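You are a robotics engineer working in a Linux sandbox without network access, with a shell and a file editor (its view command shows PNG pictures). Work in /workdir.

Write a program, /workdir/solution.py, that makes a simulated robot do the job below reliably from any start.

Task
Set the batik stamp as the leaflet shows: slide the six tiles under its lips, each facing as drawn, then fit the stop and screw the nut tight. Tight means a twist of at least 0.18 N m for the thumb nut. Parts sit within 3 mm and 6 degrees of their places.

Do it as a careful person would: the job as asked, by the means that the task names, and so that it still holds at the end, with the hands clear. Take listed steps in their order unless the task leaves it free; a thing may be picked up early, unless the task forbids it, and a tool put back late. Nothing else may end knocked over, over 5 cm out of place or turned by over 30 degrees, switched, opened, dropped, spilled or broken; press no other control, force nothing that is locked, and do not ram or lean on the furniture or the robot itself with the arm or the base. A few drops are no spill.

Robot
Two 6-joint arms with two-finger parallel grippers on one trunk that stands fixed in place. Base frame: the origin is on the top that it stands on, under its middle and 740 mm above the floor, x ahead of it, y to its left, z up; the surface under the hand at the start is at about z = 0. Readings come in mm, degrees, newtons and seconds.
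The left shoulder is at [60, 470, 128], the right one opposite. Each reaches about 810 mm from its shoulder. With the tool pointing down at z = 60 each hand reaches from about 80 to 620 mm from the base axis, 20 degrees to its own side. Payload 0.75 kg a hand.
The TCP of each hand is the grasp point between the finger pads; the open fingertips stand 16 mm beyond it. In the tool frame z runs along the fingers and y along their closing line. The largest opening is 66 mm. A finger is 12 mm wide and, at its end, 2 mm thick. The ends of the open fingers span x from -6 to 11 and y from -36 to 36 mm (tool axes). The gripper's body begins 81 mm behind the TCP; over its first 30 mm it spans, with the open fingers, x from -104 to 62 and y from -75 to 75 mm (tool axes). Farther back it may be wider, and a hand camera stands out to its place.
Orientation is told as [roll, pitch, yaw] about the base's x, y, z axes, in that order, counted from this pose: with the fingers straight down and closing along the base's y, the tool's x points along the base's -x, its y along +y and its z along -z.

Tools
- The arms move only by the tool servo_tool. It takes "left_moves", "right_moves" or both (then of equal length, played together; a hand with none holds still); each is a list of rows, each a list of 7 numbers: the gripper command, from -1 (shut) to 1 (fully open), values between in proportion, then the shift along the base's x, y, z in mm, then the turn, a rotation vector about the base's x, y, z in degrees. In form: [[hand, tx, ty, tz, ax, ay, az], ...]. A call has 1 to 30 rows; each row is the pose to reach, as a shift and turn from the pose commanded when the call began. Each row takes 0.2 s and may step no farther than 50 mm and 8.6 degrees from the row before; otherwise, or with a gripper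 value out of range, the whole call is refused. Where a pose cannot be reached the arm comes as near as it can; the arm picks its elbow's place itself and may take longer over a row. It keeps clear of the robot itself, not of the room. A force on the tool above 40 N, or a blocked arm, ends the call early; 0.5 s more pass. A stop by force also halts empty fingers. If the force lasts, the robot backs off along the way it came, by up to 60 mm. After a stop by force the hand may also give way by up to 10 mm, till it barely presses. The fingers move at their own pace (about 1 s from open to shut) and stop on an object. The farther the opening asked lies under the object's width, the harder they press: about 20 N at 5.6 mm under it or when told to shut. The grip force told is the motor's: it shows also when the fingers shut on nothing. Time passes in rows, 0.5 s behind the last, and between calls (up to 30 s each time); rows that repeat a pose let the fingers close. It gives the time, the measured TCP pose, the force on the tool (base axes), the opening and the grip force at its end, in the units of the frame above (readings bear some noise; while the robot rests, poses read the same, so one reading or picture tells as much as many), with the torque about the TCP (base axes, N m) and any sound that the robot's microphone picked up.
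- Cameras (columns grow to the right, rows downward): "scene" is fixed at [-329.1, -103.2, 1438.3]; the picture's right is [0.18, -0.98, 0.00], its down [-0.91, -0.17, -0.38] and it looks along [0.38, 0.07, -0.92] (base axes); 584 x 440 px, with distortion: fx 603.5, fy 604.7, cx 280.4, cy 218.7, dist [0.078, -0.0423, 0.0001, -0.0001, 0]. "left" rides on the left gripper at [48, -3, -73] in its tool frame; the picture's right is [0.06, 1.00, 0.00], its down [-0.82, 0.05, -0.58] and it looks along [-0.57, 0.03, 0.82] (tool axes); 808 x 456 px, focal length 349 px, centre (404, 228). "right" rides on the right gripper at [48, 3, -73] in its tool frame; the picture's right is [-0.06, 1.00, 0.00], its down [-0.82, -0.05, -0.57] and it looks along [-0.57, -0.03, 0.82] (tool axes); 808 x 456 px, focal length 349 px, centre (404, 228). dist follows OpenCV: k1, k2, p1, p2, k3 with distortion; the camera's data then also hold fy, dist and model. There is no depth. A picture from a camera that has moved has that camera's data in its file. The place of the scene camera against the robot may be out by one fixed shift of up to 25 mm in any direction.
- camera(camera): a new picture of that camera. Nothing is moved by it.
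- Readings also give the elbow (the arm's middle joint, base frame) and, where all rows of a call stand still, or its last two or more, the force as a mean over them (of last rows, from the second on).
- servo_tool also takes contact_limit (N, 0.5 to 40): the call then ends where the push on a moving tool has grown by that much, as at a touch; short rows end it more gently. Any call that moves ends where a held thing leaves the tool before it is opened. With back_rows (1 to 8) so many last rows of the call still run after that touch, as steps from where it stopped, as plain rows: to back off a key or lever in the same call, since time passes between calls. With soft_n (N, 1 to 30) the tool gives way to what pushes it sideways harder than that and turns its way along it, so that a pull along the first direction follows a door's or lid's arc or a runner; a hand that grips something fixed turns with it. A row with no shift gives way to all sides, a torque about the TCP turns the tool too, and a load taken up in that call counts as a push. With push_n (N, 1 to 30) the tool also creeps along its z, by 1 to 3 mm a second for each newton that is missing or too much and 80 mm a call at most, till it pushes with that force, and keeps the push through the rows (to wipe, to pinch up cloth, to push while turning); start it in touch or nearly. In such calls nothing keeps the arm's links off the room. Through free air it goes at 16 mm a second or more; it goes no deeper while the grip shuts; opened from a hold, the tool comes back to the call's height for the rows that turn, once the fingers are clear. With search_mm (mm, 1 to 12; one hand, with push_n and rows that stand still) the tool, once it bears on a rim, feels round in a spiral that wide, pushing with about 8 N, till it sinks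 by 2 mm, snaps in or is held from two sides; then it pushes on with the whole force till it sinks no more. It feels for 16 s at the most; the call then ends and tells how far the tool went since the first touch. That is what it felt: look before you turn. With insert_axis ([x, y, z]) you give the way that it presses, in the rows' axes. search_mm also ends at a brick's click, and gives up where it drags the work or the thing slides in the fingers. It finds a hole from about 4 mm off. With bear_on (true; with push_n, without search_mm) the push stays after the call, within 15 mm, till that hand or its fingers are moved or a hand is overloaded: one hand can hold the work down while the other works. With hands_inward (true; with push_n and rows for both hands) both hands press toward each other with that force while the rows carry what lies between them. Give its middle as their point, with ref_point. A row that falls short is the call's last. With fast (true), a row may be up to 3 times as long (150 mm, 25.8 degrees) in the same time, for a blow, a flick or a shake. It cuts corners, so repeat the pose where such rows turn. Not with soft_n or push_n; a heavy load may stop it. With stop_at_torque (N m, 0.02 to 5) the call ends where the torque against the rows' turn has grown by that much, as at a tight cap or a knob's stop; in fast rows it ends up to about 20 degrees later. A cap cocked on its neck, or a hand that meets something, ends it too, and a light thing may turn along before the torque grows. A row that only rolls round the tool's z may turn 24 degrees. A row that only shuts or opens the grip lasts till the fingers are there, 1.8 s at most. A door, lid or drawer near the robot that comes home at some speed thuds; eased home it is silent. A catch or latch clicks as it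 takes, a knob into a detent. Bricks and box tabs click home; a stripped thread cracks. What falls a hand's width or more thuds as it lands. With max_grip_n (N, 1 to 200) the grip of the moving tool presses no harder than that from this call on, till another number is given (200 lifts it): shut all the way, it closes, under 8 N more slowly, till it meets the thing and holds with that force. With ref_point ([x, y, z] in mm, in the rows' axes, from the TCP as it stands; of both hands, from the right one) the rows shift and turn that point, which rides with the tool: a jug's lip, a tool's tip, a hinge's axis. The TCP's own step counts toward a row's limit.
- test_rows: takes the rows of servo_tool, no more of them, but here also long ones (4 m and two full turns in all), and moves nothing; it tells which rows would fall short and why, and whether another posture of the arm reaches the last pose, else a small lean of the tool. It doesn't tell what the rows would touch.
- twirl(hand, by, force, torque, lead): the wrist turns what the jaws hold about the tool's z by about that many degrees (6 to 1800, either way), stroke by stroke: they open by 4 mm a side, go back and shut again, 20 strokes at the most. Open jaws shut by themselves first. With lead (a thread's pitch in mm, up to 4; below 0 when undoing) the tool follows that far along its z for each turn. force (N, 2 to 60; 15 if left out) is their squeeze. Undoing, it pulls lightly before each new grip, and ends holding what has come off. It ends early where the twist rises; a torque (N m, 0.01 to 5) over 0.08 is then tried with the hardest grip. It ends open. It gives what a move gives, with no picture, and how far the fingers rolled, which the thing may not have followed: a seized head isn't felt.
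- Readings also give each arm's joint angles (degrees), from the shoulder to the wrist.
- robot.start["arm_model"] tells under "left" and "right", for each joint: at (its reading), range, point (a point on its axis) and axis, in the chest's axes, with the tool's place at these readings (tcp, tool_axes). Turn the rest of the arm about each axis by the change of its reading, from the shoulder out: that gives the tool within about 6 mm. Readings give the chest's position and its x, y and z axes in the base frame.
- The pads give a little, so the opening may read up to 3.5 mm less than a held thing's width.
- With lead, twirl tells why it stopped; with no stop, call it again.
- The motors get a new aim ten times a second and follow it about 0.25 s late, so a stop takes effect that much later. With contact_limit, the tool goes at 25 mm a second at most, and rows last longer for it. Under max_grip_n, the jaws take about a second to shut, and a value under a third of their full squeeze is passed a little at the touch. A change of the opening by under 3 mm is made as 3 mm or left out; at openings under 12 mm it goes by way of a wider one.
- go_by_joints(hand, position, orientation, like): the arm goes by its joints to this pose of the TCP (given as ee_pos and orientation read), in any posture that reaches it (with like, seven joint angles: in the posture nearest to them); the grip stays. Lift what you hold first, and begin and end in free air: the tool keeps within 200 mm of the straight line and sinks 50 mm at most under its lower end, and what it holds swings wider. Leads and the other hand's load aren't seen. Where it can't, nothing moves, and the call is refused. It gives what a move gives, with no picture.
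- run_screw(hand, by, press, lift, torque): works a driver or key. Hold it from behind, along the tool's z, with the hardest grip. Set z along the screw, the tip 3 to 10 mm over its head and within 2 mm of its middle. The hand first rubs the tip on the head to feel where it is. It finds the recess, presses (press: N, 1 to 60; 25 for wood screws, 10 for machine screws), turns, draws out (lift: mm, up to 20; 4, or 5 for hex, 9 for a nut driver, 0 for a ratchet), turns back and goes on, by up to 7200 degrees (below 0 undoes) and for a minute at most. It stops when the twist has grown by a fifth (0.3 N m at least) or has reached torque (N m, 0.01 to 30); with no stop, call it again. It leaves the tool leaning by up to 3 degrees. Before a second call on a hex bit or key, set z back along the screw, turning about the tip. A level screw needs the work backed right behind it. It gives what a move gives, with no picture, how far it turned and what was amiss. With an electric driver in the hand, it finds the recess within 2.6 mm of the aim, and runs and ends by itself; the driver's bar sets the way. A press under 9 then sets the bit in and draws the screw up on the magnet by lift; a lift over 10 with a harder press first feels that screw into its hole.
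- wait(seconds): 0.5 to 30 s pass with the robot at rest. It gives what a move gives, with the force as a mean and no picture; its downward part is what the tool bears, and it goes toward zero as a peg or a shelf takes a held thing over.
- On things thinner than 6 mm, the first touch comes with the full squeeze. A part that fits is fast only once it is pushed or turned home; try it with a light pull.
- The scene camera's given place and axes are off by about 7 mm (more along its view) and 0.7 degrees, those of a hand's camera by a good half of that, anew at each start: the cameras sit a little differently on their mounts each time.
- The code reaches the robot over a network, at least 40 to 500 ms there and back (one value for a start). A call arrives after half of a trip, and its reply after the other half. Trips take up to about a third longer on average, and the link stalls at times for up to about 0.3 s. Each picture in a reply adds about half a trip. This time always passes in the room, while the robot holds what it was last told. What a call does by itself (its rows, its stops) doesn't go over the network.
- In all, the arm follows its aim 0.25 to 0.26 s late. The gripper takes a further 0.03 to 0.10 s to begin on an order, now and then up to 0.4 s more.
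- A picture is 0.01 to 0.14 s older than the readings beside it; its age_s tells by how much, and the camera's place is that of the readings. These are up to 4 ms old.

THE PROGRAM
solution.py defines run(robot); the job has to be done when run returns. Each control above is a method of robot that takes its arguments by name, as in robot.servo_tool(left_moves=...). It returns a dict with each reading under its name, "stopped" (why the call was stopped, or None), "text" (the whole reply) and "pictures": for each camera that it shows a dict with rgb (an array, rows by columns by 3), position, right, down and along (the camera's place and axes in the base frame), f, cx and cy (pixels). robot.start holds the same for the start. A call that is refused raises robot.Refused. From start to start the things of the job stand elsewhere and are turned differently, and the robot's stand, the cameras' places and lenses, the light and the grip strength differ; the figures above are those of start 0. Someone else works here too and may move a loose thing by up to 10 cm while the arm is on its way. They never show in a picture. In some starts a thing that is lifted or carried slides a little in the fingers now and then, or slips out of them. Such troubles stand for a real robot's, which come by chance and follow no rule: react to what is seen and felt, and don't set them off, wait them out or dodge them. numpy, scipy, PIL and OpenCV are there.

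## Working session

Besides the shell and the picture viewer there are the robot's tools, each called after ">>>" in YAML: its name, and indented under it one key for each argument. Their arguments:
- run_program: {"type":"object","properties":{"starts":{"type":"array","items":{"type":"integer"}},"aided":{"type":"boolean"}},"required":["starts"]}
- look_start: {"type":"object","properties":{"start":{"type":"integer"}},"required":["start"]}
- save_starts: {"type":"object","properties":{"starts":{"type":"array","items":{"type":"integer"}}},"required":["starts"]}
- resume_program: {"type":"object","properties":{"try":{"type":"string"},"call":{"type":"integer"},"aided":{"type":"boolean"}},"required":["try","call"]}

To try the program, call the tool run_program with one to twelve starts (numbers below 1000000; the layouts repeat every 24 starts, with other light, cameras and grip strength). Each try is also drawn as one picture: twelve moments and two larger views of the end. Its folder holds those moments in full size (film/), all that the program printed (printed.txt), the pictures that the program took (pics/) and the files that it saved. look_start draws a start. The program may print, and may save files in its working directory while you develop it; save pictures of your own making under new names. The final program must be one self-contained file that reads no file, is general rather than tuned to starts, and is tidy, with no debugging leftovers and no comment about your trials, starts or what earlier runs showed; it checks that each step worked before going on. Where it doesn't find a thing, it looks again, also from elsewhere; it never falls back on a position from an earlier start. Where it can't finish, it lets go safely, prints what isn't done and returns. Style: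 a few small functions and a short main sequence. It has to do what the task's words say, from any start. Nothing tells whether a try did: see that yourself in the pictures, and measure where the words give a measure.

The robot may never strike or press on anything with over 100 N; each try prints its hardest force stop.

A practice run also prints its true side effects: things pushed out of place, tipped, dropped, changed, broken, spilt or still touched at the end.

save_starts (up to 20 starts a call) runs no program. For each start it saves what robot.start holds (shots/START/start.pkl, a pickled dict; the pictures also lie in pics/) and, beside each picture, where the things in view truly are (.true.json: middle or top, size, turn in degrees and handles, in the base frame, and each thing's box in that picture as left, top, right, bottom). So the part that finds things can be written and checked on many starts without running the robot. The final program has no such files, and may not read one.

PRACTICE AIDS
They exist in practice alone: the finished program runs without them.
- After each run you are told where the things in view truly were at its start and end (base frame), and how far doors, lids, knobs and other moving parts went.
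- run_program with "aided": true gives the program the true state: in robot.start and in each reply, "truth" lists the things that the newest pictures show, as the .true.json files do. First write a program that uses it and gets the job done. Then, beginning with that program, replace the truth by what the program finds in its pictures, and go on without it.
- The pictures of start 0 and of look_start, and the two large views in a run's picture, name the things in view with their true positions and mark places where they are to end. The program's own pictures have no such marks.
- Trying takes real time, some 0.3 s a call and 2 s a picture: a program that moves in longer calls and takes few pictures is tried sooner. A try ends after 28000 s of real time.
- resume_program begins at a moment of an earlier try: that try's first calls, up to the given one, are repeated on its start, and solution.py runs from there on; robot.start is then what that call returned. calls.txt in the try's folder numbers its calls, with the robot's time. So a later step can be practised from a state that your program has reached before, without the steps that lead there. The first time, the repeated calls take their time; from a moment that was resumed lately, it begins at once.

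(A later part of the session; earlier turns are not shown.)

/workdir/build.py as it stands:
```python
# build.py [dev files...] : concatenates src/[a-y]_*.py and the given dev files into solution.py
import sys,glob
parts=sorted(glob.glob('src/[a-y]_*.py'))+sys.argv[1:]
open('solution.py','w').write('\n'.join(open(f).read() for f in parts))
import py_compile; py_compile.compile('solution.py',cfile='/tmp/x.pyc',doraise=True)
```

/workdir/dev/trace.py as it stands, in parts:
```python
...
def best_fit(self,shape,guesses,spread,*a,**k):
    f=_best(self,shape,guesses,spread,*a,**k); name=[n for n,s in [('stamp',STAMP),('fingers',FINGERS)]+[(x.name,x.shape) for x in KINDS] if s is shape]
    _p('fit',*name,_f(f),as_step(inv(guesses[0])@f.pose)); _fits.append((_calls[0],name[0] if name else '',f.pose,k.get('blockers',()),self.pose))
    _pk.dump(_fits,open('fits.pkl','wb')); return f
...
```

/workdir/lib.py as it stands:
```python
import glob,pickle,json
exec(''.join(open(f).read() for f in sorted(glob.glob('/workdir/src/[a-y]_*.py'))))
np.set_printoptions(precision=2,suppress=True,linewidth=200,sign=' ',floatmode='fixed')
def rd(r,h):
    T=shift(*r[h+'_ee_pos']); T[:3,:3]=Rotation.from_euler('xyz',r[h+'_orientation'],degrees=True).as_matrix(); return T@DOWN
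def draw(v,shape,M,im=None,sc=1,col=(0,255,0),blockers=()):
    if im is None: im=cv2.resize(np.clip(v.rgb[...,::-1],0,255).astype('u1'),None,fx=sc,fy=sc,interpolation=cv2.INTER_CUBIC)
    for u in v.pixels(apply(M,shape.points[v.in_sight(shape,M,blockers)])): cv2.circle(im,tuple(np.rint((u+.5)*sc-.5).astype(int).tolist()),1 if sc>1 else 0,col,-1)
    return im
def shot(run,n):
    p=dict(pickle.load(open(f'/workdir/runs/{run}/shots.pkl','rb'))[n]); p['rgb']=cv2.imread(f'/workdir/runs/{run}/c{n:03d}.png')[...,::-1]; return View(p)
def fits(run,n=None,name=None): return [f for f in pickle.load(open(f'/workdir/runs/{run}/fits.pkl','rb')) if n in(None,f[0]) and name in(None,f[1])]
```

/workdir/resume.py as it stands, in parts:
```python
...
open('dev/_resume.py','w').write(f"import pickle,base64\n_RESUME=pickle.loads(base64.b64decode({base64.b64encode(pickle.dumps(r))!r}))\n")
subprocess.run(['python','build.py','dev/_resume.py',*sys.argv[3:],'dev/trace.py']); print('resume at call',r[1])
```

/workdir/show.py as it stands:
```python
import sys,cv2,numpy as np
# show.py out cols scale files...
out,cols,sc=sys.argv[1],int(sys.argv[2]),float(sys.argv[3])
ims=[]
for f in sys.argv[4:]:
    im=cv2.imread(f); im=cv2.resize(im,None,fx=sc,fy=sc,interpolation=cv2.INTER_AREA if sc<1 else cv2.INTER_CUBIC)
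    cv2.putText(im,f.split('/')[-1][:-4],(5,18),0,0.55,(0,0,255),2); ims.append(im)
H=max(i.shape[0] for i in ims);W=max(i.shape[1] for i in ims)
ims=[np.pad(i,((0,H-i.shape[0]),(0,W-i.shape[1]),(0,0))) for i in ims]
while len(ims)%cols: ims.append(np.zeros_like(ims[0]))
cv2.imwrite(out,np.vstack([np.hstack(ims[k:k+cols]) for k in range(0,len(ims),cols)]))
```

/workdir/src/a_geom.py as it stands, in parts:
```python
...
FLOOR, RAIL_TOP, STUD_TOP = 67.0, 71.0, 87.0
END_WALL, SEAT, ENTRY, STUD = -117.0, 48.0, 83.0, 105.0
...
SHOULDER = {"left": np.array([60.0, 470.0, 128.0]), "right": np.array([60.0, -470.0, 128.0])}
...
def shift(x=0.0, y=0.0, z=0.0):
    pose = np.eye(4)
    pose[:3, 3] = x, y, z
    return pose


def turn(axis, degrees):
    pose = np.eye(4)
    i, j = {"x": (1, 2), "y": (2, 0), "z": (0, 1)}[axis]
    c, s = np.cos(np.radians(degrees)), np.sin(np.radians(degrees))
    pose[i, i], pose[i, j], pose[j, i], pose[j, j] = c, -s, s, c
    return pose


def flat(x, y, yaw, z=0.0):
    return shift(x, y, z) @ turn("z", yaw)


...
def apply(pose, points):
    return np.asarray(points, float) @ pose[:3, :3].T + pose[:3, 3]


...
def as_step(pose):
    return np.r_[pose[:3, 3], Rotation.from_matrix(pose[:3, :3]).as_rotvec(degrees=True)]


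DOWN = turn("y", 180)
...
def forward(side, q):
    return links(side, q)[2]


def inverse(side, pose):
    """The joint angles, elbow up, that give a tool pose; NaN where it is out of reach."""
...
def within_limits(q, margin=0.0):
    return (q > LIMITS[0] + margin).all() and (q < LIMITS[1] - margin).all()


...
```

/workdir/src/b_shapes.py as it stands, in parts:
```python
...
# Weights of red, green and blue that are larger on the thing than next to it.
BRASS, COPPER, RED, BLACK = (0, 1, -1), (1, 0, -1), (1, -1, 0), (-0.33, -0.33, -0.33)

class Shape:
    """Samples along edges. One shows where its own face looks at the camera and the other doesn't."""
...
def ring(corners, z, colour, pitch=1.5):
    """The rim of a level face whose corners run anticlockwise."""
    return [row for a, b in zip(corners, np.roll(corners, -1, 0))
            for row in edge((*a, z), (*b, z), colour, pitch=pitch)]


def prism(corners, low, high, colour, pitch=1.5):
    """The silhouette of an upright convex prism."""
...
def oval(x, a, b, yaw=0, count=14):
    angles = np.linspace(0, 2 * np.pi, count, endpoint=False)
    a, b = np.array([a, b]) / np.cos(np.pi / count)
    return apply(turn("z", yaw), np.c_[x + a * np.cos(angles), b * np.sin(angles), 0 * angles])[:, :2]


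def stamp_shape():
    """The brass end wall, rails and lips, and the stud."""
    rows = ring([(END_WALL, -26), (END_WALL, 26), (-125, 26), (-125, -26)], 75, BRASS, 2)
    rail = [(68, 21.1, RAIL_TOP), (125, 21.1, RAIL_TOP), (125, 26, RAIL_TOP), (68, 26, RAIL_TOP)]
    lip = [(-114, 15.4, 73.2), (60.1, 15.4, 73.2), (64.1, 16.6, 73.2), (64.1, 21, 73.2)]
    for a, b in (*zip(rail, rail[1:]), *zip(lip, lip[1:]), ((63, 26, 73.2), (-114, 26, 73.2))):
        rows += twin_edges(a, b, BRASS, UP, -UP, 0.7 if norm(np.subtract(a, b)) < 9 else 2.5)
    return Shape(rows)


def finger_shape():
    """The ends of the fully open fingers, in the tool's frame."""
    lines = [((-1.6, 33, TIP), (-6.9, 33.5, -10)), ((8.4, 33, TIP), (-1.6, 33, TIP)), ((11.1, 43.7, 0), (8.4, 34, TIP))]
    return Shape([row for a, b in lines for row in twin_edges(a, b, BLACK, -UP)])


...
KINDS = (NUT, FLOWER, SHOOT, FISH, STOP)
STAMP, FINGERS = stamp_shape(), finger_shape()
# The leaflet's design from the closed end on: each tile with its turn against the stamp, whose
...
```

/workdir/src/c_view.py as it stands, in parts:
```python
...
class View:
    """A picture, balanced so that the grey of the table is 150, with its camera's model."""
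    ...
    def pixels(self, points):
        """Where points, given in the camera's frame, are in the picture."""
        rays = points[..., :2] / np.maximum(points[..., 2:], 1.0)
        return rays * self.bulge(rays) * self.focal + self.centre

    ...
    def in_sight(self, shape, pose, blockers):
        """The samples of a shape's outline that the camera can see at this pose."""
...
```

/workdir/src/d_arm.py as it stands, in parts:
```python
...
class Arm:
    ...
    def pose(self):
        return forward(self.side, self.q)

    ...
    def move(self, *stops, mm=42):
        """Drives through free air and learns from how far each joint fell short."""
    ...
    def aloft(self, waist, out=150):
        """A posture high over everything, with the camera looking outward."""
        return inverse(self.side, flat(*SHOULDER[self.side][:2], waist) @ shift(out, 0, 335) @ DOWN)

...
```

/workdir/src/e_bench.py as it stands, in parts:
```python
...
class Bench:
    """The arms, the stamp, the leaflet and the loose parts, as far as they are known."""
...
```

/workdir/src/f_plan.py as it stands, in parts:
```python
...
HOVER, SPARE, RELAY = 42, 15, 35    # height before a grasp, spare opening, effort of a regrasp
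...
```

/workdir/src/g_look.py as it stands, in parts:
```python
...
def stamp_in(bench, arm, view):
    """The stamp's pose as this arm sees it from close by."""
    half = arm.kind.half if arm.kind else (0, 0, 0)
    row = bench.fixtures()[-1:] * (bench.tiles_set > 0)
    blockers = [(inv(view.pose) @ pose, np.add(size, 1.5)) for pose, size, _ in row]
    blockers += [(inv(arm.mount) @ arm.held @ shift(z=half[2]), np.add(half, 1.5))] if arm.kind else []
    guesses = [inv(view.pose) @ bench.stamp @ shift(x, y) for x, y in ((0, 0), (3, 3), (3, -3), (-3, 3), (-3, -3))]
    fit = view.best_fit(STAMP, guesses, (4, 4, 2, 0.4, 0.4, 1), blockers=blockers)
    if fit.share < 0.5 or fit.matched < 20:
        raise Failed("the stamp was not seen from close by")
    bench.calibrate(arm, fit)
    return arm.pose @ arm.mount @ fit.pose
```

View /workdir/v/a.png

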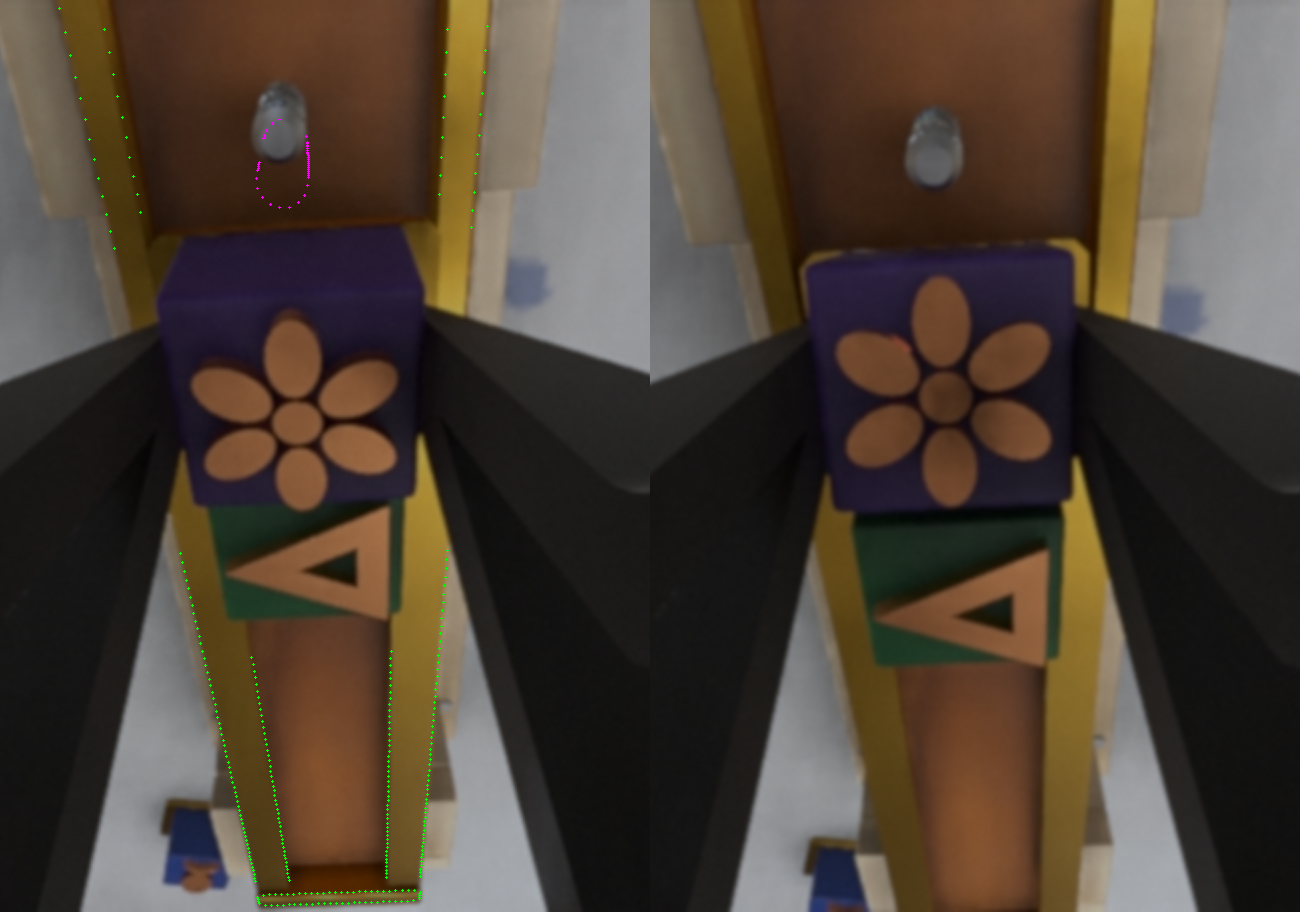

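```bash
cd /workdir && python show.py v/a.png 2 0.9 runs/009_start56/pics/{059,061,066,069}_left.png
```

```text
(no output)
```

View /workdir/v/a.png

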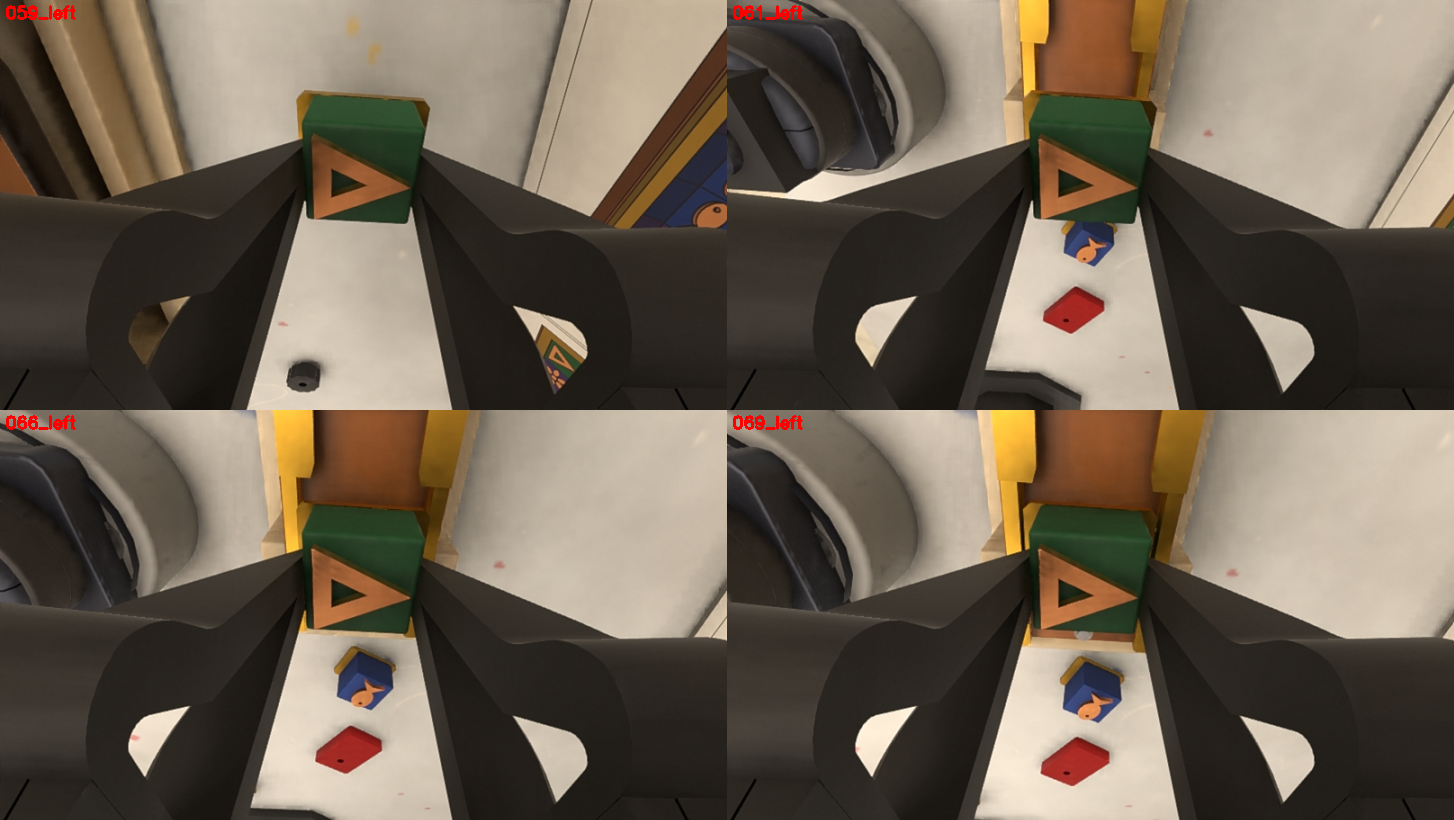

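```bash
cd /workdir && cat > t8.py <<'E'
from lib import *
def load(f):
    j=json.load(open(f[:-4]+'.json')); j['rgb']=cv2.imread(f)[...,::-1]; return j
print(json.load(open('runs/009_start53/pics/247_right.json')).keys())
L=pickle.load(open('layouts.pkl','rb'))
near=Shape([r for r in zip(STAMP.points,STAMP.along,STAMP.own,STAMP.other,STAMP.colour) if r[0][0]>-10])
stud=Shape(prism(oval(STUD,3,3,count=16),FLOOR,STUD_TOP-0.7,(-1,0,1),1))
for run,lay in (('004_start3',3),('005_start27',3),('009_start53',5),('009_start56',8),('011_start49',1)):
    st=[t for t in L[lay] if 'stamp' in t[0]][0]; S=flat(*st[1:4])
    for f in sorted(glob.glob(f'runs/{run}/pics/*.png')):
        if 'scene' in f: continue
        v=View(load(f)); p=apply(inv(v.pose)@S,(95,0,70))
        u=v.pixels(p)
        if norm(p)>330 or p[2]<50 or not(30<u[0]<780 and 20<u[1]<440): continue
        g=[inv(v.pose)@S@shift(x,y) for x in(-14,-7,0,7,14) for y in(-14,-7,0,7,14)]
        F=v.best_fit(near,g,(10,10,10,2,2,3))
        if F.share<.85 or F.matched<120: continue
        ch=v.in_sight(near,F.pose,()); P=near.points[ch]; ends=(P[:,0]>124.9).sum(),(abs(P[:,0]-64.1)<.01).sum()
        G=v.best_fit(stud,[F.pose@shift(x) for x in(-3,0,3)],(3,3,.01,.01,.01,.01),(4,3,2,2))
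        if G.share>.6 and G.matched>20: print(run,f[-14:-4],'eye',inv(F.pose)[:3,3].round(),F.matched,f'{F.share:.2f}',*ends,'stud',G.matched,f'{G.share:.2f}',(inv(F.pose)@G.pose)[:2,3],'sx',np.sqrt(inv(F.info+1e-6*np.eye(6))[0,0]).round(2))
E
OMP_NUM_THREADS=1 python t8.py
```

```text
dict_keys(['position', 'right', 'down', 'along', 'f', 'cx', 'cy', 'age_s'])
004_start3 /003_right eye [ 211.00    1.00  291.00] 236 1.00 12 12 stud 54 1.00 [-0.32 -0.11] sx 1.26
004_start3 /006_right eye [ 136.00    7.00  207.00] 232 0.98 12 12 stud 48 0.89 [ 0.68  0.19] sx 0.4
004_start3 /011_right eye [132.00  -7.00 206.00] 226 0.96 12 12 stud 35 0.92 [ 0.58 -0.40] sx 0.38
004_start3 /016_right eye [ 132.00    6.00  205.00] 227 0.96 12 12 stud 46 0.94 [ 0.36 -0.06] sx 0.38
004_start3 /022_right eye [ 133.00   18.00  205.00] 231 0.98 12 12 stud 34 0.85 [ 0.49  0.51] sx 0.39
004_start3 /028_right eye [ 131.00    7.00  207.00] 230 0.97 12 12 stud 47 0.87 [ 0.01 -0.03] sx 0.38
004_start3 /034_right eye [129.00  -5.00 206.00] 223 0.97 6 12 stud 47 0.94 [ 0.29 -0.14] sx 0.38
004_start3 /037_right eye [ 130.00    8.00  193.00] 230 0.97 12 12 stud 52 0.96 [ 0.35  0.00] sx 0.31
004_start3 /043_right eye [ 130.00    8.00  195.00] 227 0.96 12 12 stud 47 0.87 [ 0.14  0.02] sx 0.33
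004_start3 /049_right eye [ 133.00    8.00  213.00] 229 0.97 12 12 stud 32 0.82 [-0.08 -0.02] sx 0.42
004_start3 /054_right eye [ 132.00    6.00  207.00] 230 0.97 12 12 stud 31 0.89 [ 0.73  0.18] sx 0.39
004_start3 /060_right eye [ 129.00    7.00  192.00] 228 0.97 12 12 stud 49 0.91 [ 0.09  0.04] sx 0.32
004_start3 /064_right eye [ 134.00    5.00  190.00] 231 0.98 12 12 stud 47 0.87 [-0.13 -0.15] sx 0.32
004_start3 /069_right eye [ 131.00    7.00  195.00] 230 0.97 12 12 stud 45 0.90 [ 0.57  0.09] sx 0.33
004_start3 /075_right eye [ 126.00    8.00  205.00] 215 0.98 0 12 stud 49 0.91 [ 0.21  0.13] sx 0.39
004_start3 /081_right eye [ 129.00    7.00  200.00] 230 0.97 12 12 stud 48 0.89 [ 0.05 -0.04] sx 0.34
004_start3 /087_right eye [ 134.00    6.00  194.00] 229 0.97 12 12 stud 44 0.88 [ 0.79  0.13] sx 0.33
004_start3 /090_right eye [131.00  -0.00 198.00] 227 0.96 12 12 stud 48 0.89 [-0.03 -0.07] sx 0.33
004_start3 /096_right eye [ 131.00    5.00  200.00] 228 0.97 12 12 stud 49 0.91 [ 0.04 -0.10] sx 0.35
004_start3 /102_right eye [ 131.00   14.00  201.00] 223 0.94 12 12 stud 38 0.90 [ 0.53  0.34] sx 0.36
004_start3 /107_right eye [ 131.00    8.00  201.00] 228 0.97 12 12 stud 40 0.87 [ 0.00 -0.03] sx 0.35
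004_start3 /113_right eye [130.00  -0.00 201.00] 225 0.95 12 12 stud 49 0.91 [ 0.03 -0.07] sx 0.34
004_start3 /117_right eye [ 136.00    6.00  204.00] 227 0.96 12 12 stud 35 0.95 [ 0.73  0.11] sx 0.4
004_start3 /122_right eye [ 131.00    6.00  203.00] 229 0.97 12 12 stud 36 0.88 [ 0.63  0.05] sx 0.36
004_start3 /128_right eye [ 125.00    8.00  200.00] 210 0.99 0 12 stud 48 0.89 [ 0.12  0.07] sx 0.4
004_start3 /134_right eye [ 130.00    7.00  202.00] 223 0.97 6 12 stud 43 0.86 [-0.00  0.00] sx 0.36
004_start3 /140_right eye [ 136.00    6.00  205.00] 224 0.95 12 12 stud 33 0.87 [ 0.08  0.10] sx 0.4
004_start3 /143_right eye [ 131.00    3.00  203.00] 225 0.95 12 12 stud 43 1.00 [ 0.55  0.05] sx 0.36
004_start3 /149_right eye [ 131.00    5.00  203.00] 226 0.96 12 12 stud 48 0.89 [ 0.02 -0.08] sx 0.36
004_start3 /154_right eye [ 130.00   11.00  203.00] 228 0.97 12 12 stud 40 0.87 [ 0.03 -0.02] sx 0.36
004_start3 /160_right eye [ 131.00    7.00  203.00] 226 0.96 12 12 stud 47 0.87 [-0.08 -0.00] sx 0.37
004_start3 /166_right eye [ 131.00    3.00  203.00] 231 0.98 12 12 stud 49 0.91 [ 0.12  0.01] sx 0.37
004_start3 /169_right eye [125.00 -25.00 193.00] 196 0.89 6 12 stud 36 0.86 [ 0.46 -0.52] sx 0.34
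004_start3 /171_right eye [ 122.00   36.00  190.00] 209 1.00 6 12 stud 44 0.85 [ 0.16  0.13] sx 0.35
004_start3 /176_right eye [  80.00   80.00  192.00] 191 1.00 12 12 stud 40 1.00 [ 0.10  0.30] sx 0.41
004_start3 /183_right eye [-14.00  18.00 229.00] 220 0.97 12 12 stud 41 1.00 [-0.41  0.02] sx 0.36
004_start3 /194_right eye [246.00 -34.00 219.00] 163 0.87 6 12 stud 54 1.00 [ 1.15  0.29] sx 1.66
005_start27 /022_right eye [ 247.00   50.00  196.00] 231 0.98 12 12 stud 54 1.00 [ 0.61  0.06] sx 1.04
005_start27 /054_right eye [147.00  -2.00 212.00] 229 0.97 12 12 stud 37 0.95 [ 0.75 -0.12] sx 0.47
005_start27 /059_right eye [109.00 -29.00 201.00] 169 0.87 6 12 stud 49 0.91 [ 0.31  0.12] sx 0.42
005_start27 s/063_left eye [-47.00   0.00 265.00] 235 1.00 12 12 stud 48 0.89 [ 0.18 -0.11] sx 0.46
005_start27 s/065_left eye [ -4.00   1.00 198.00] 186 0.87 7 12 stud 51 0.94 [-0.84 -0.19] sx 0.31
```

```bash
cd /workdir && python - <<'E'
s=open('src/b_shapes.py').read()
s=s.replace('''BRASS, COPPER, RED, BLACK = (0, 1, -1), (1, 0, -1), (1, -1, 0), (-0.33, -0.33, -0.33)''','''BRASS, COPPER, STEEL, RED, BLACK = (0, 1, -1), (1, 0, -1), (-1, 0, 1), (1, -1, 0), (-0.33, -0.33, -0.33)''')
s=s.replace('''def stamp_shape():
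    """The brass end wall, rails and lips, and the stud."""
    rows = ring([(END_WALL, -26), (END_WALL, 26), (-125, 26), (-125, -26)], 75, BRASS, 2)
''','''def stamp_shape(start):
    """The brass end wall, rails and lips and the stud, from a place along the stamp on."""
    rows = ring([(END_WALL, -26), (END_WALL, 26), (-125, 26), (-125, -26)], 75, BRASS, 2)
    rows += prism(oval(STUD, 3, 3, count=16), FLOOR, STUD_TOP - 1.5, STEEL)
''')
s=s.replace('''< 9 else 2.5)
    return Shape(rows)''','''< 9 else 2.5)
    return Shape([row for row in rows if row[0][0] > start])''')
s=s.replace('STAMP, FINGERS = stamp_shape(), finger_shape()','STAMP, MOUTH, FINGERS = stamp_shape(-130), stamp_shape(-20), finger_shape()')
open('src/b_shapes.py','w').write(s)
s=open('src/g_look.py').read()
s=s.replace('fit = view.best_fit(STAMP, guesses, (4, 4, 2,','fit = view.best_fit(MOUTH, guesses, (4, 4, 2,')
open('src/g_look.py','w').write(s)
s=open('dev/trace.py').read()
s=s.replace("[('stamp',STAMP),","[('stamp',STAMP),('mouth',MOUTH),")
open('dev/trace.py','w').write(s)
E
echo "_RESUME=(7,0,None,None)" > dev/_resume.py; python build.py dev/_resume.py dev/trace.py
```

```text
(no output)
```

>>> resume_program:
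  try: "009_start53"
  call: 219

```text
start 53: the program ran to its end; ended at 606 s after 110 calls; force stops 1, the hardest at 117 N; side effects: none; picture: runs/012_start53/film.png
truly, at the start (base frame, mm): shoot tile middle [133.0, 163.0, 15.0], turned 64.0 degrees; flower tile middle [10.0, -146.0, 15.0], turned -166.0 degrees; fish tile middle [287.0, -103.0, 15.0], turned -51.0 degrees; fish tile middle [285.0, -230.0, 15.0], turned 160.0 degrees; flower tile middle [96.0, 103.0, 15.0], turned 60.0 degrees; shoot tile middle [-34.0, 152.0, 15.0], turned 157.0 degrees; end stop middle [32.0, -320.0, 5.0], turned 68.0 degrees; thumb nut middle [68.0, -160.0, 7.0], turned 23.0 degrees; stamp back middle [140.0, -100.0, 49.0], turned -90.0 degrees; leaflet middle [444.0, -149.0, 133.0], turned -85.0 degrees
truly, at the end (base frame, mm): shoot tile middle [140.0, -148.0, 81.0], turned 90.0 degrees; flower tile middle [141.0, -28.0, 81.0], turned -90.0 degrees; fish tile middle [140.0, -88.0, 81.0], turned 90.0 degrees; fish tile middle [140.0, -58.0, 81.0], turned -90.0 degrees; flower tile middle [140.0, -118.0, 81.0], turned 90.0 degrees; shoot tile middle [141.0, 2.0, 81.0], turned -90.0 degrees; end stop middle [22.0, -317.0, 5.0], turned 75.0 degrees; thumb nut middle [68.0, -160.0, 7.0], turned 23.0 degrees; stamp back middle [140.0, -100.0, 49.0], turned -90.0 degrees; leaflet middle [444.0, -149.0, 133.0], turned -85.0 degrees
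the right arm was stopped: stopped in row 5 (right hand): the force on the tool passed its limit at 117 N (the readings are from after the stop); the commanded pose is now the measured one
```

```bash
cd /workdir && grep -n "survey" runs/012_start53/trace.txt | cut -c1-400; tail -42 runs/012_start53/trace.txt | cut -c1-230; python show.py v/a.png 2 0.8 $(ls runs/012_start53/c*.png | tail -3) runs/012_start53/film/11*
```

```text
1:  0     0  survey 
31: 39   487  = survey [ -0.0  -0.8   2.7   3.3  -1.9   3.6  -0.8  -2.2   2.5  -0.3  -0.6   1.2 131.1 -95.7 268.5] <nut [37.8 -9.9  0.0] 0> <nut [  57.8 -153.2    0.0] 0> <stop [  11.8 -324.8    0.0] 0>
 64   531     move 2 [-60.44   3.51 -51.64 -26.37  64.28  35.32] short [-29.16 -20.20  -1.98  28.51  33.04 -49.99] play [0.06 0.69 0.48 0.06 0.10 0.07]
 65   533     move 1 [29.84 -0.78  0.12 -0.10  0.38 -0.41] short [ 0.84  0.01 -0.13 -0.11  0.21  0.79] play [0.20 0.24 0.16 0.10 0.19 0.18]
 67   536     move 1 [-32.06   0.12  -0.16  -0.07   0.13   0.91] short [-0.22  0.24 -0.28  0.02 -0.01 -0.19] play [0.20 0.33 0.27 0.10 0.18 0.11]
 69   539     move 1 [-33.18   0.24  -0.25  -0.02   0.01  -0.14] short [-0.32 -0.05 -0.01 -0.08 -0.30 -0.23] play [0.20 0.32 0.28 0.13 0.18 0.20]
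 71   542     move 1 [-33.44  -0.16   0.04  -0.05  -0.23  -0.33] short [ 0.24  0.32  0.06 -0.12  0.07  0.10] play [0.20 0.24 0.30 0.17 0.15 0.16]
 73   546     move 1 [-33.28   0.19   0.18  -0.06   0.08  -0.47] short [ 0.00 -0.02  0.01  0.02 -0.14 -0.06] play [0.20 0.24 0.31 0.16 0.10 0.18]
 75   551     move 1 [101.36  -0.20   0.09   0.05  -0.19  -0.73] short [ 0.07  0.02 -0.15 -0.10  0.10  0.23] play [0.20 0.24 0.25 0.13 0.10 0.09]
 76   554     move 1 [-59.16 -20.20  -1.98  28.51  33.04 -49.99] short [ -7.98   5.26   0.21  -9.65  -2.53 -26.43] play [0.06 0.69 0.40 0.06 0.10 0.07]
 78   558     move 1 [ 24.92   5.41   0.07  -9.73  -2.49 -26.55] short [ 9.03 -8.37  4.83 -5.63 -6.23  9.83] play [0.06 0.69 0.80 0.06 0.10 0.07]
 80   561     move 1 [41.95 -8.15  4.64 -5.72 -6.20  9.67] short [  4.89 -10.73   9.04   4.57   4.11  10.92] play [0.06 0.69 0.80 0.06 0.10 0.07]
 82   564     move 1 [ 37.96 -10.59   8.89   4.41   4.17  10.96] short [13.79 -4.66  0.41 -0.08  7.43 11.44] play [0.06 0.69 0.80 0.06 0.10 0.07]
 84   567     move 1 [46.89 -4.55  0.27 -0.16  7.48 11.54] short [25.31 -1.45 -0.18  0.21  5.16 24.25] play [0.06 0.69 0.73 0.06 0.10 0.07]
 86   572     move 1 [-76.62  -1.52  -0.10   0.10   5.12  24.23] short [-55.67   5.84  -2.60   9.23  -3.02 -51.93] play [0.06 0.24 0.80 0.40 0.10 0.07]
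 87   576    move 1 [ 28.21   4.69  41.15   9.23 -45.61 -51.93] short [ 34.22   5.39  -3.39  -8.03 -11.01  36.18] play [0.06 0.24 0.80 0.40 0.10 0.07]
 88   576     fit stop <fit 144 0.95> [ 0.3 -0.5  1.6  0.3  0.1 65.6]
 88   576    = measure <stop [  19.8 -316.0    0.8] 66>
 88   576   = find <stop [  19.8 -316.0    0.8] 66>
 88   576   = plan_for <right g[  -3.0    0.0   20.0 -180.0    0.0    0.0] to [93.0  0.0 67.0  0.0  0.0  0.0] True 6>
 90   584    move 3 [  0.00   4.99   6.03   0.00 -11.02   0.00] short [ -4.87  -6.67   7.85  12.64 -17.24  -3.99] play [0.06 0.24 0.80 0.40 0.10 0.07]
 91   584     fit stop <fit 89 0.91> [-7.5 -4.0 -2.4  0.0 -0.1 -0.6]
 91   584    = measure <stop [  20.8 -325.1   -1.1] 65>
 92   587     move 1 [ -3.53  -5.16  11.17  11.09 -22.45   1.43] short [ 0.92  3.51  1.41  0.60 -5.97 -0.02] play [0.06 0.24 0.80 0.40 0.10 0.07]
 93   588     move 1 [ 0.26  4.22  3.50  2.06 -8.51 -3.90] short [ 0.29  4.77  2.75  1.83 -8.38 -3.35] play [0.18 0.24 0.80 0.40 0.10 0.07]
 94   589     move 1 [ 0.29  4.89  2.75  1.85 -8.48 -3.39] short [ 0.40  4.85  2.74  1.77 -8.49 -3.25] play [0.33 0.24 0.80 0.40 0.10 0.07]
 95   590     move 1 [ 0.40  4.86  2.73  1.78 -8.49 -3.25] short [ 0.36  5.10  2.48  1.86 -8.40 -3.24] play [0.40 0.24 0.80 0.40 0.10 0.07]
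 96   591     move 1 [ 0.36  5.13  2.48  1.85 -8.44 -3.23] short [ 0.34  5.16  2.44  1.85 -8.43 -3.25] play [0.40 0.24 0.80 0.40 0.10 0.07]
 97   592     move 1 [ 0.34  5.17  2.44  1.85 -8.44 -3.25] short [ 0.36  5.18  2.41  1.85 -8.42 -3.23] play [0.40 0.24 0.80 0.40 0.10 0.07]
 98   593     move 1 [ 0.37  5.19  2.41  1.85 -8.43 -3.22] short [ 0.34  5.22  2.37  1.85 -8.42 -3.25] play [0.40 0.24 0.80 0.40 0.10 0.07]
 99   594     move 1 [ 0.34  5.23  2.37  1.85 -8.43 -3.25] short [ 0.34  5.24  2.38  1.85 -8.46 -3.25] play [0.40 0.24 0.80 0.40 0.10 0.07]
 99   594    = settle False [ -1.7  10.6 -23.9  -1.8   0.6   2.9]
100   595    move 1 [  0.30   8.91   3.64   2.05 -13.34  -3.63] short [  0.33   8.94   3.62   2.05 -13.36  -3.60] play [0.40 0.24 0.80 0.40 0.10 0.07]
101   596     move 1 [  0.37   7.53   4.24   1.77 -12.60  -3.05] short [  0.36   7.54   4.21   1.77 -12.58  -3.06] play [0.40 0.24 0.80 0.40 0.10 0.07]
102   597     move 1 [  0.36   7.55   4.21   1.77 -12.59  -3.06] short [  0.44   7.49   4.22   1.69 -12.62  -3.04] play [0.40 0.24 0.80 0.40 0.10 0.07]
103   598     move 1 [  0.44   7.49   4.22   1.70 -12.61  -3.05] short [  0.44   7.49   4.22   1.70 -12.61  -3.05] play [0.40 0.24 0.80 0.40 0.10 0.07]
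103   598    = settle False [ -1.9  10.8 -37.7  -1.8   0.5   3.0]
104   600    = set_gap F[-0.9  0.1 -0.4] gap 0.0
104   600    let_go right
106   603     = set_gap F[ 0.1 -0.7 -1.6] gap 55.2
107   604     move 1 [ 0.00 -5.32 -6.09  0.15 11.40 -0.36] short [ 0.09 -6.33 -6.32  0.45 13.93 -0.50] play [0.40 0.24 0.80 0.40 0.10 0.27]
107   604   = pick_up False
108   606    TEXT servo_tool {} right joints allow a turn about the tool's z of: [10.0, -30.0] | stops so far: 1, the hardest at 117 N | stopped in row 5 (right hand): the force on the tool passed its limit at 117 N (the readings 
108   606   find RAISED Failed('the right arm was stopped: stopped in row 5 (right hand): the force on the tool passed its limit at 117 N (the readings are from after the stop); the commanded pose is now the measured one')
```

View /workdir/v/a.png

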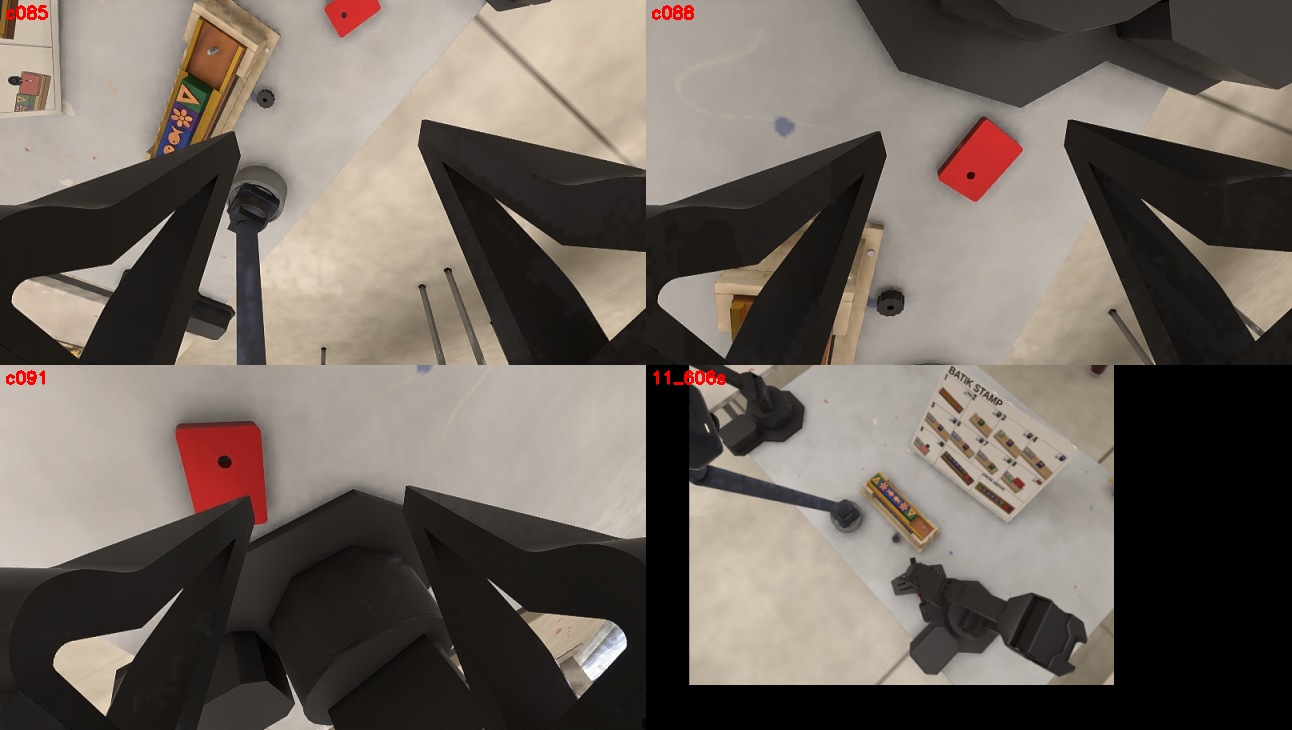

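```bash
cd /workdir && sed -n 1,75p runs/012_start53/trace.txt | cut -c1-200 | sed 's/play.*//' | awk 'NR<14 || NR>29' | head -48
```

```text
  0     0  survey 
  1   415   move 2 [22.86 -0.48  1.43  4.29  0.03  2.17] short [ 0.67  0.19 -0.06 -0.33  0.07  0.33] 
  2   417   move 1 [ 5.67  0.19 -0.06 -0.33  0.07  0.33] short [-0.10 -0.85  0.01  0.10  0.04 -0.36] 
  3   417   fit fingers <fit 68 0.97> [ 7.1  1.8  1.7 -0.0  0.0  0.0]
  4   422   move 2 [-75.47 -24.72  18.36  -2.91  19.55  12.31] short [-1.35 -0.14  1.11  0.23 -0.68 -1.45] 
  5   424   move 1 [-6.35 -0.14  1.11  0.23 -0.68 -1.45] short [-0.05  0.34 -0.25 -0.11  0.51  0.30] 
  6   424   fit fingers <fit 67 0.96> [ 6.6  7.8  2.3  0.0 -0.0 -0.0]
  8   430   move 1 [83.21  3.57 -2.17 -0.25 -0.78  0.27] short [ 1.07 -0.85 -0.33 -0.09  0.47  1.10] 
  9   430   fit stamp <fit 381 0.76> [  14.6    5.9    5.9   -1.2    1.3 -179.4]
 10   433   move 1 [-51.92  -3.67  -0.20   0.16   3.80   0.43] short [-1.25  0.63  0.05 -0.05 -0.00 -0.52] 
 11   437   move 1 [-87.66  28.05 -23.79   0.12  -4.99  -0.30] short [-0.13 -0.07 -0.37 -0.21  0.24 -0.17] 
 12   437   fit stamp <fit 360 0.72> [  10.8    6.4    4.3   -1.6    6.1 -178.6]
 13   440   move 1 [-10.26  -5.03   4.86  -0.17  -0.05  -0.30] short [-0.36 -0.14 -0.24  0.11  0.38 -0.19] 
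 39   487    move 1 [-101.69    0.05   -0.31   -0.26    0.04    0.67] short [-1.50  0.15  0.19  0.09 -0.06 -1.37] 
 39   487  = survey [ -0.0  -0.8   2.7   3.3  -1.9   3.6  -0.8  -2.2   2.5  -0.3  -0.6   1.2 131.1 -95.7 268.5] <nut [37.8 -9.9  0.0] 0> <nut [  57.8 -153.2    0.0] 0> <stop [  11.8 -324.8    0.0] 0>
 39   487  CKPT 7
 39   487  fit_stop 
 40   491    move 2 [-0.00  1.96  5.84  0.00 -7.80 -0.00] short [ 1.44  0.70 -0.59  0.01 -0.23  0.78] 
 41   491     fit stop <fit 131 0.95> [ 0.3  4.2 -6.9  0.2 -0.0 66.0]
 41   491    = measure <stop [  17.3 -324.1   -2.5] 65>
 41   491   = find <stop [  17.3 -324.1   -2.5] 65>
 41   491   = plan_for <right g[  -3.0    0.0   20.0 -180.0    0.0    0.0] to [93.0  0.0 67.0  0.0  0.0  0.0] True 6>
 43   499    move 2 [  0.00   8.18  14.05   0.00 -22.23   0.00] short [ 1.32 -0.31  0.67 -0.81 -1.62  1.66] 
 44   499     fit stop <fit 100 0.91> [ 2.1 -3.2  1.3  0.1  0.1 -0.5]
 44   499    = measure <stop [  20.9 -323.5   -0.8] 65>
 45   501     move 1 [-0.11  3.25  4.44 -0.68 -9.03  0.56] short [-0.01  2.28  2.77 -0.50 -6.04  0.22] 
 46   502     move 1 [-0.00  2.70  2.66 -0.53 -6.35  0.28] short [-0.06  2.63  2.45 -0.53 -6.07  0.13] 
 47   503     move 1 [-0.05  2.67  2.44 -0.53 -6.10  0.14] short [-0.14  2.63  2.41 -0.44 -6.10  0.00] 
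 48   504     move 1 [-0.14  2.64  2.41 -0.45 -6.10  0.02] short [-0.08  2.60  2.41 -0.53 -6.14  0.12] 
 49   505     move 1 [-0.08  2.60  2.41 -0.52 -6.14  0.11] short [-0.05  2.62  2.37 -0.52 -6.13  0.13] 
 50   506     move 1 [-0.05  2.62  2.37 -0.52 -6.13  0.13] short [ 0.00  2.58  2.40 -0.52 -6.11  0.19] 
 51   507     move 1 [ 0.00  2.58  2.40 -0.52 -6.11  0.19] short [ 0.02  2.62  2.35 -0.52 -6.10  0.20] 
 52   508     move 1 [ 0.02  2.62  2.35 -0.52 -6.11  0.20] short [ 0.00  2.63  2.32 -0.52 -6.09  0.19] 
 52   508    = settle False [ -3.1   0.6 -17.1  -0.4  -1.2   0.1]
 53   509    move 1 [  0.00   6.00   3.76  -0.55 -10.89   0.26] short [ -0.10   5.95   3.76  -0.46 -10.91   0.10] 
 54   510     move 1 [ -0.10   5.01   4.09  -0.41 -10.29   0.01] short [ -0.07   5.00   4.07  -0.41 -10.27   0.04] 
 55   511     move 1 [ -0.07   5.00   4.07  -0.41 -10.27   0.04] short [ -0.08   5.03   4.05  -0.41 -10.28   0.03] 
 56   512     move 1 [ -0.08   5.03   4.05  -0.41 -10.28   0.03] short [  0.04   4.99   4.01  -0.48 -10.27   0.29] 
 56   512    = settle False [ -3.5   1.1 -30.6  -0.5  -1.3  -0.0]
 57   514    = set_gap F[ 0.3 -1.3  0.4] gap 0.0
 57   514    let_go right
 59   516     = set_gap F[-1.4  1.7  0.1] gap 55.2
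 60   518     move 1 [ 0.00 -5.82 -5.80 -0.06 11.61  0.13] short [ -0.64 -13.45  -1.79   0.99  15.18  -1.13] 
 60   518   = pick_up False
 61   524    move 1 [ -1.23 -15.21  -5.48   0.44  19.27 138.20] short [ 19.45  -6.27 -13.18 -33.10  33.94  44.59] 
 62   524     fit stop <fit 0 0.00> [ 0.0 -0.0  0.0 -0.0  0.0  0.0]
 62   524    = measure None
 62   524    sweep  150 -5
```

```bash
cd /workdir
cat > dev/probe.py <<'E'

def run(robot):
    import pickle
    b = Bench(robot); rng = np.random.default_rng(int(abs(robot.start['left_ee_pos'][0])*10)); out = []
    for arm in b.arms: arm.move(arm.aloft(0)); arm.move(arm.aloft(-25 if arm.side == "left" else 25))
    while len(out) < 500:
        arm = b.arms[rng.integers(2)]; s = SHOULDER[arm.side]
        if len(out) % 2: p = flat(*s[:2], rng.uniform(-10, 125) * (1 if arm.side == 'right' else -1)) @ shift(rng.uniform(110, 240))
        else: p = flat(0, 0, rng.uniform(-110, 110)) @ shift(rng.uniform(60, 200))
        pose = flat(*p[:2, 3], rng.uniform(0, 360), rng.choice([20, 28, 70, 95, 130])) @ turn('y', rng.choice([0, 0, 0, 10, -10, 20, -20, 32, -32])) @ DOWN
        q = inverse(arm.side, pose); hi = inverse(arm.side, shift(z=HOVER) @ pose)
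        if not within_limits(q, 4) or not within_limits(hi, 4): continue
        away = apply(pose, (0, 0, 0)); far = flat(*s[:2], q[0]) @ shift(250, 0, 335)
        stops = [arm.aim, np.r_[arm.aloft(q[0], 250)[:5], q[5]], hi, q]
        qs = [x for a, c in zip(stops, stops[1:]) for x in np.linspace(a, c, 8)[1:]]
        start = forward(arm.side, arm.aim); rows = []
        for x in qs:
            T = forward(arm.side, x); rows.append([0.4, *(T - start)[:3, 3].tolist(), *as_step(T @ inv(start))[3:].tolist()])
        try: r = robot.test_rows(**{arm.side + '_moves': rows}); text = r['text']
        except robot.Refused as e: r = {}; text = 'REFUSED ' + str(e)
        out.append((arm.side, np.array(qs), text, {k: v for k, v in r.items() if k not in ('text', 'pictures')}))
        if len(out) % 50 == 0: pickle.dump(out, open('probe.pkl', 'wb'))
E
python build.py dev/probe.py
```

```text
(no output)
```

>>> run_program:
  starts: [53,49]

```text
start 53: the program ran to its end; ended at 174 s after 504 calls; force stops 0; side effects: none; picture: runs/013_start53/film.png
truly, at the start (base frame, mm): shoot tile middle [133.0, 163.0, 15.0], turned 64.0 degrees; flower tile middle [10.0, -146.0, 15.0], turned -166.0 degrees; fish tile middle [287.0, -103.0, 15.0], turned -51.0 degrees; fish tile middle [285.0, -230.0, 15.0], turned 160.0 degrees; flower tile middle [96.0, 103.0, 15.0], turned 60.0 degrees; shoot tile middle [-34.0, 152.0, 15.0], turned 157.0 degrees; end stop middle [32.0, -320.0, 5.0], turned 68.0 degrees; thumb nut middle [68.0, -160.0, 7.0], turned 23.0 degrees; stamp back middle [140.0, -100.0, 49.0], turned -90.0 degrees; leaflet middle [444.0, -149.0, 133.0], turned -85.0 degrees
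truly, at the end (base frame, mm): shoot tile middle [133.0, 163.0, 15.0], turned 64.0 degrees; flower tile middle [10.0, -146.0, 15.0], turned -166.0 degrees; fish tile middle [287.0, -103.0, 15.0], turned -51.0 degrees; fish tile middle [285.0, -230.0, 15.0], turned 160.0 degrees; flower tile middle [96.0, 103.0, 15.0], turned 60.0 degrees; shoot tile middle [-34.0, 152.0, 15.0], turned 157.0 degrees; end stop middle [32.0, -320.0, 5.0], turned 68.0 degrees; thumb nut middle [68.0, -160.0, 7.0], turned 23.0 degrees; stamp back middle [140.0, -100.0, 49.0], turned -90.0 degrees; leaflet middle [444.0, -149.0, 133.0], turned -85.0 degrees

start 49: the program ran to its end; ended at 79 s after 504 calls; force stops 0; side effects: none; picture: runs/013_start49/film.png
truly, at the start (base frame, mm): shoot tile middle [235.0, -65.0, 15.0], turned -3.0 degrees; flower tile middle [44.0, -175.0, 15.0], turned 35.0 degrees; fish tile middle [205.0, 114.0, 15.0], turned 74.0 degrees; fish tile middle [240.0, -172.0, 15.0], turned -93.0 degrees; flower tile middle [183.0, 264.0, 15.0], turned -146.0 degrees; shoot tile middle [339.0, 185.0, 15.0], turned -48.0 degrees; end stop middle [354.0, -401.0, 5.0], turned -134.0 degrees; thumb nut middle [259.0, -338.0, 7.0], turned 62.0 degrees; leaflet middle [400.0, -100.0, 133.0], turned -92.0 degrees; stamp back middle [140.0, -100.0, 49.0], turned -90.0 degrees
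truly, at the end (base frame, mm): shoot tile middle [235.0, -65.0, 15.0], turned -3.0 degrees; flower tile middle [44.0, -175.0, 15.0], turned 35.0 degrees; fish tile middle [205.0, 114.0, 15.0], turned 74.0 degrees; fish tile middle [240.0, -172.0, 15.0], turned -93.0 degrees; flower tile middle [183.0, 264.0, 15.0], turned -146.0 degrees; shoot tile middle [339.0, 185.0, 15.0], turned -48.0 degrees; end stop middle [354.0, -401.0, 5.0], turned -134.0 degrees; thumb nut middle [259.0, -338.0, 7.0], turned 62.0 degrees; stamp back middle [140.0, -100.0, 49.0], turned -90.0 degrees; leaflet middle [400.0, -100.0, 133.0], turned -92.0 degrees
```

```bash
cd /workdir && python - <<'E'
import pickle,re,collections
P=[p for r in ('53','49') for p in pickle.load(open(f'runs/013_start{r}/probe.pkl','rb'))]
print(len(P), P[0][3])
C=collections.Counter(); ex={}
for s,q,t,d in P:
    k=re.sub(r'-?[\d.]+','#',t); k=re.sub('left|right','S',k)[:110]; C[k]+=1; ex.setdefault(k,t)
for k,n in C.most_common(9): print(n,ex[k][:420].replace('\n',' | '))
print(len(C))
E
```

```text
1000 {'stopped': None, 'every row is in reach': ''}
664 every row is in reach
73 left hand would fall short: row 7, 8, 9, 10, 11, 12, 13, 14, 15, 16, 17, 18, 19, 20, 21 (row 7: joint 6 at its end (1 is at the shoulder); short by 12.0 mm and 69.0 degrees; no clear posture reaches the last pose from here)
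66 left hand would fall short: row 14, 15, 16, 17, 18, 19, 20, 21 (row 14: the arm would meet the robot's body; short by 34.0 mm and 2.0 degrees; no clear posture reaches the last pose from here)
50 right hand would fall short: row 6, 7, 8, 9, 10, 11, 12, 13, 14, 15, 16, 17, 18, 19, 20, 21 (row 6: joint 6 at its end (1 is at the shoulder); short by 10.0 mm and 62.0 degrees; another posture of the arm reaches the last pose)
23 left hand would fall short: row 13, 14, 15, 16, 17, 18, 19, 20, 21 (row 13: the arm would meet the robot's body; short by 17.0 mm and 0.0 degrees; no clear posture reaches the last pose from here; it does with the tool turned by [-15.0, -3.0, 0.0] degrees about the base axes)
14 right hand would fall short: row 19, 20, 21 (row 19: the arm would meet the robot's body; short by 7.0 mm and 0.0 degrees; no clear posture reaches the last pose from here; it does with the tool turned by [-10.0, -10.0, 6.0] degrees about the base axes)
13 right hand would fall short: row 20, 21 (row 20: the arm would meet the robot's body; short by 6.0 mm and 0.0 degrees; no clear posture reaches the last pose from here; it does with the tool turned by [-6.0, 14.0, 0.0] degrees about the base axes)
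13 right hand would fall short: row 17, 18, 19, 20, 21 (row 17: the arm would meet the robot's body; short by 8.0 mm and 0.0 degrees; no clear posture reaches the last pose from here)
13 left hand would fall short: row 18, 19, 20, 21 (row 18: the arm would meet the robot's body; short by 4.0 mm and 0.0 degrees; no clear posture reaches the last pose from here; it does with the tool turned by [3.0, 14.0, -5.0] degrees about the base axes)
27
```

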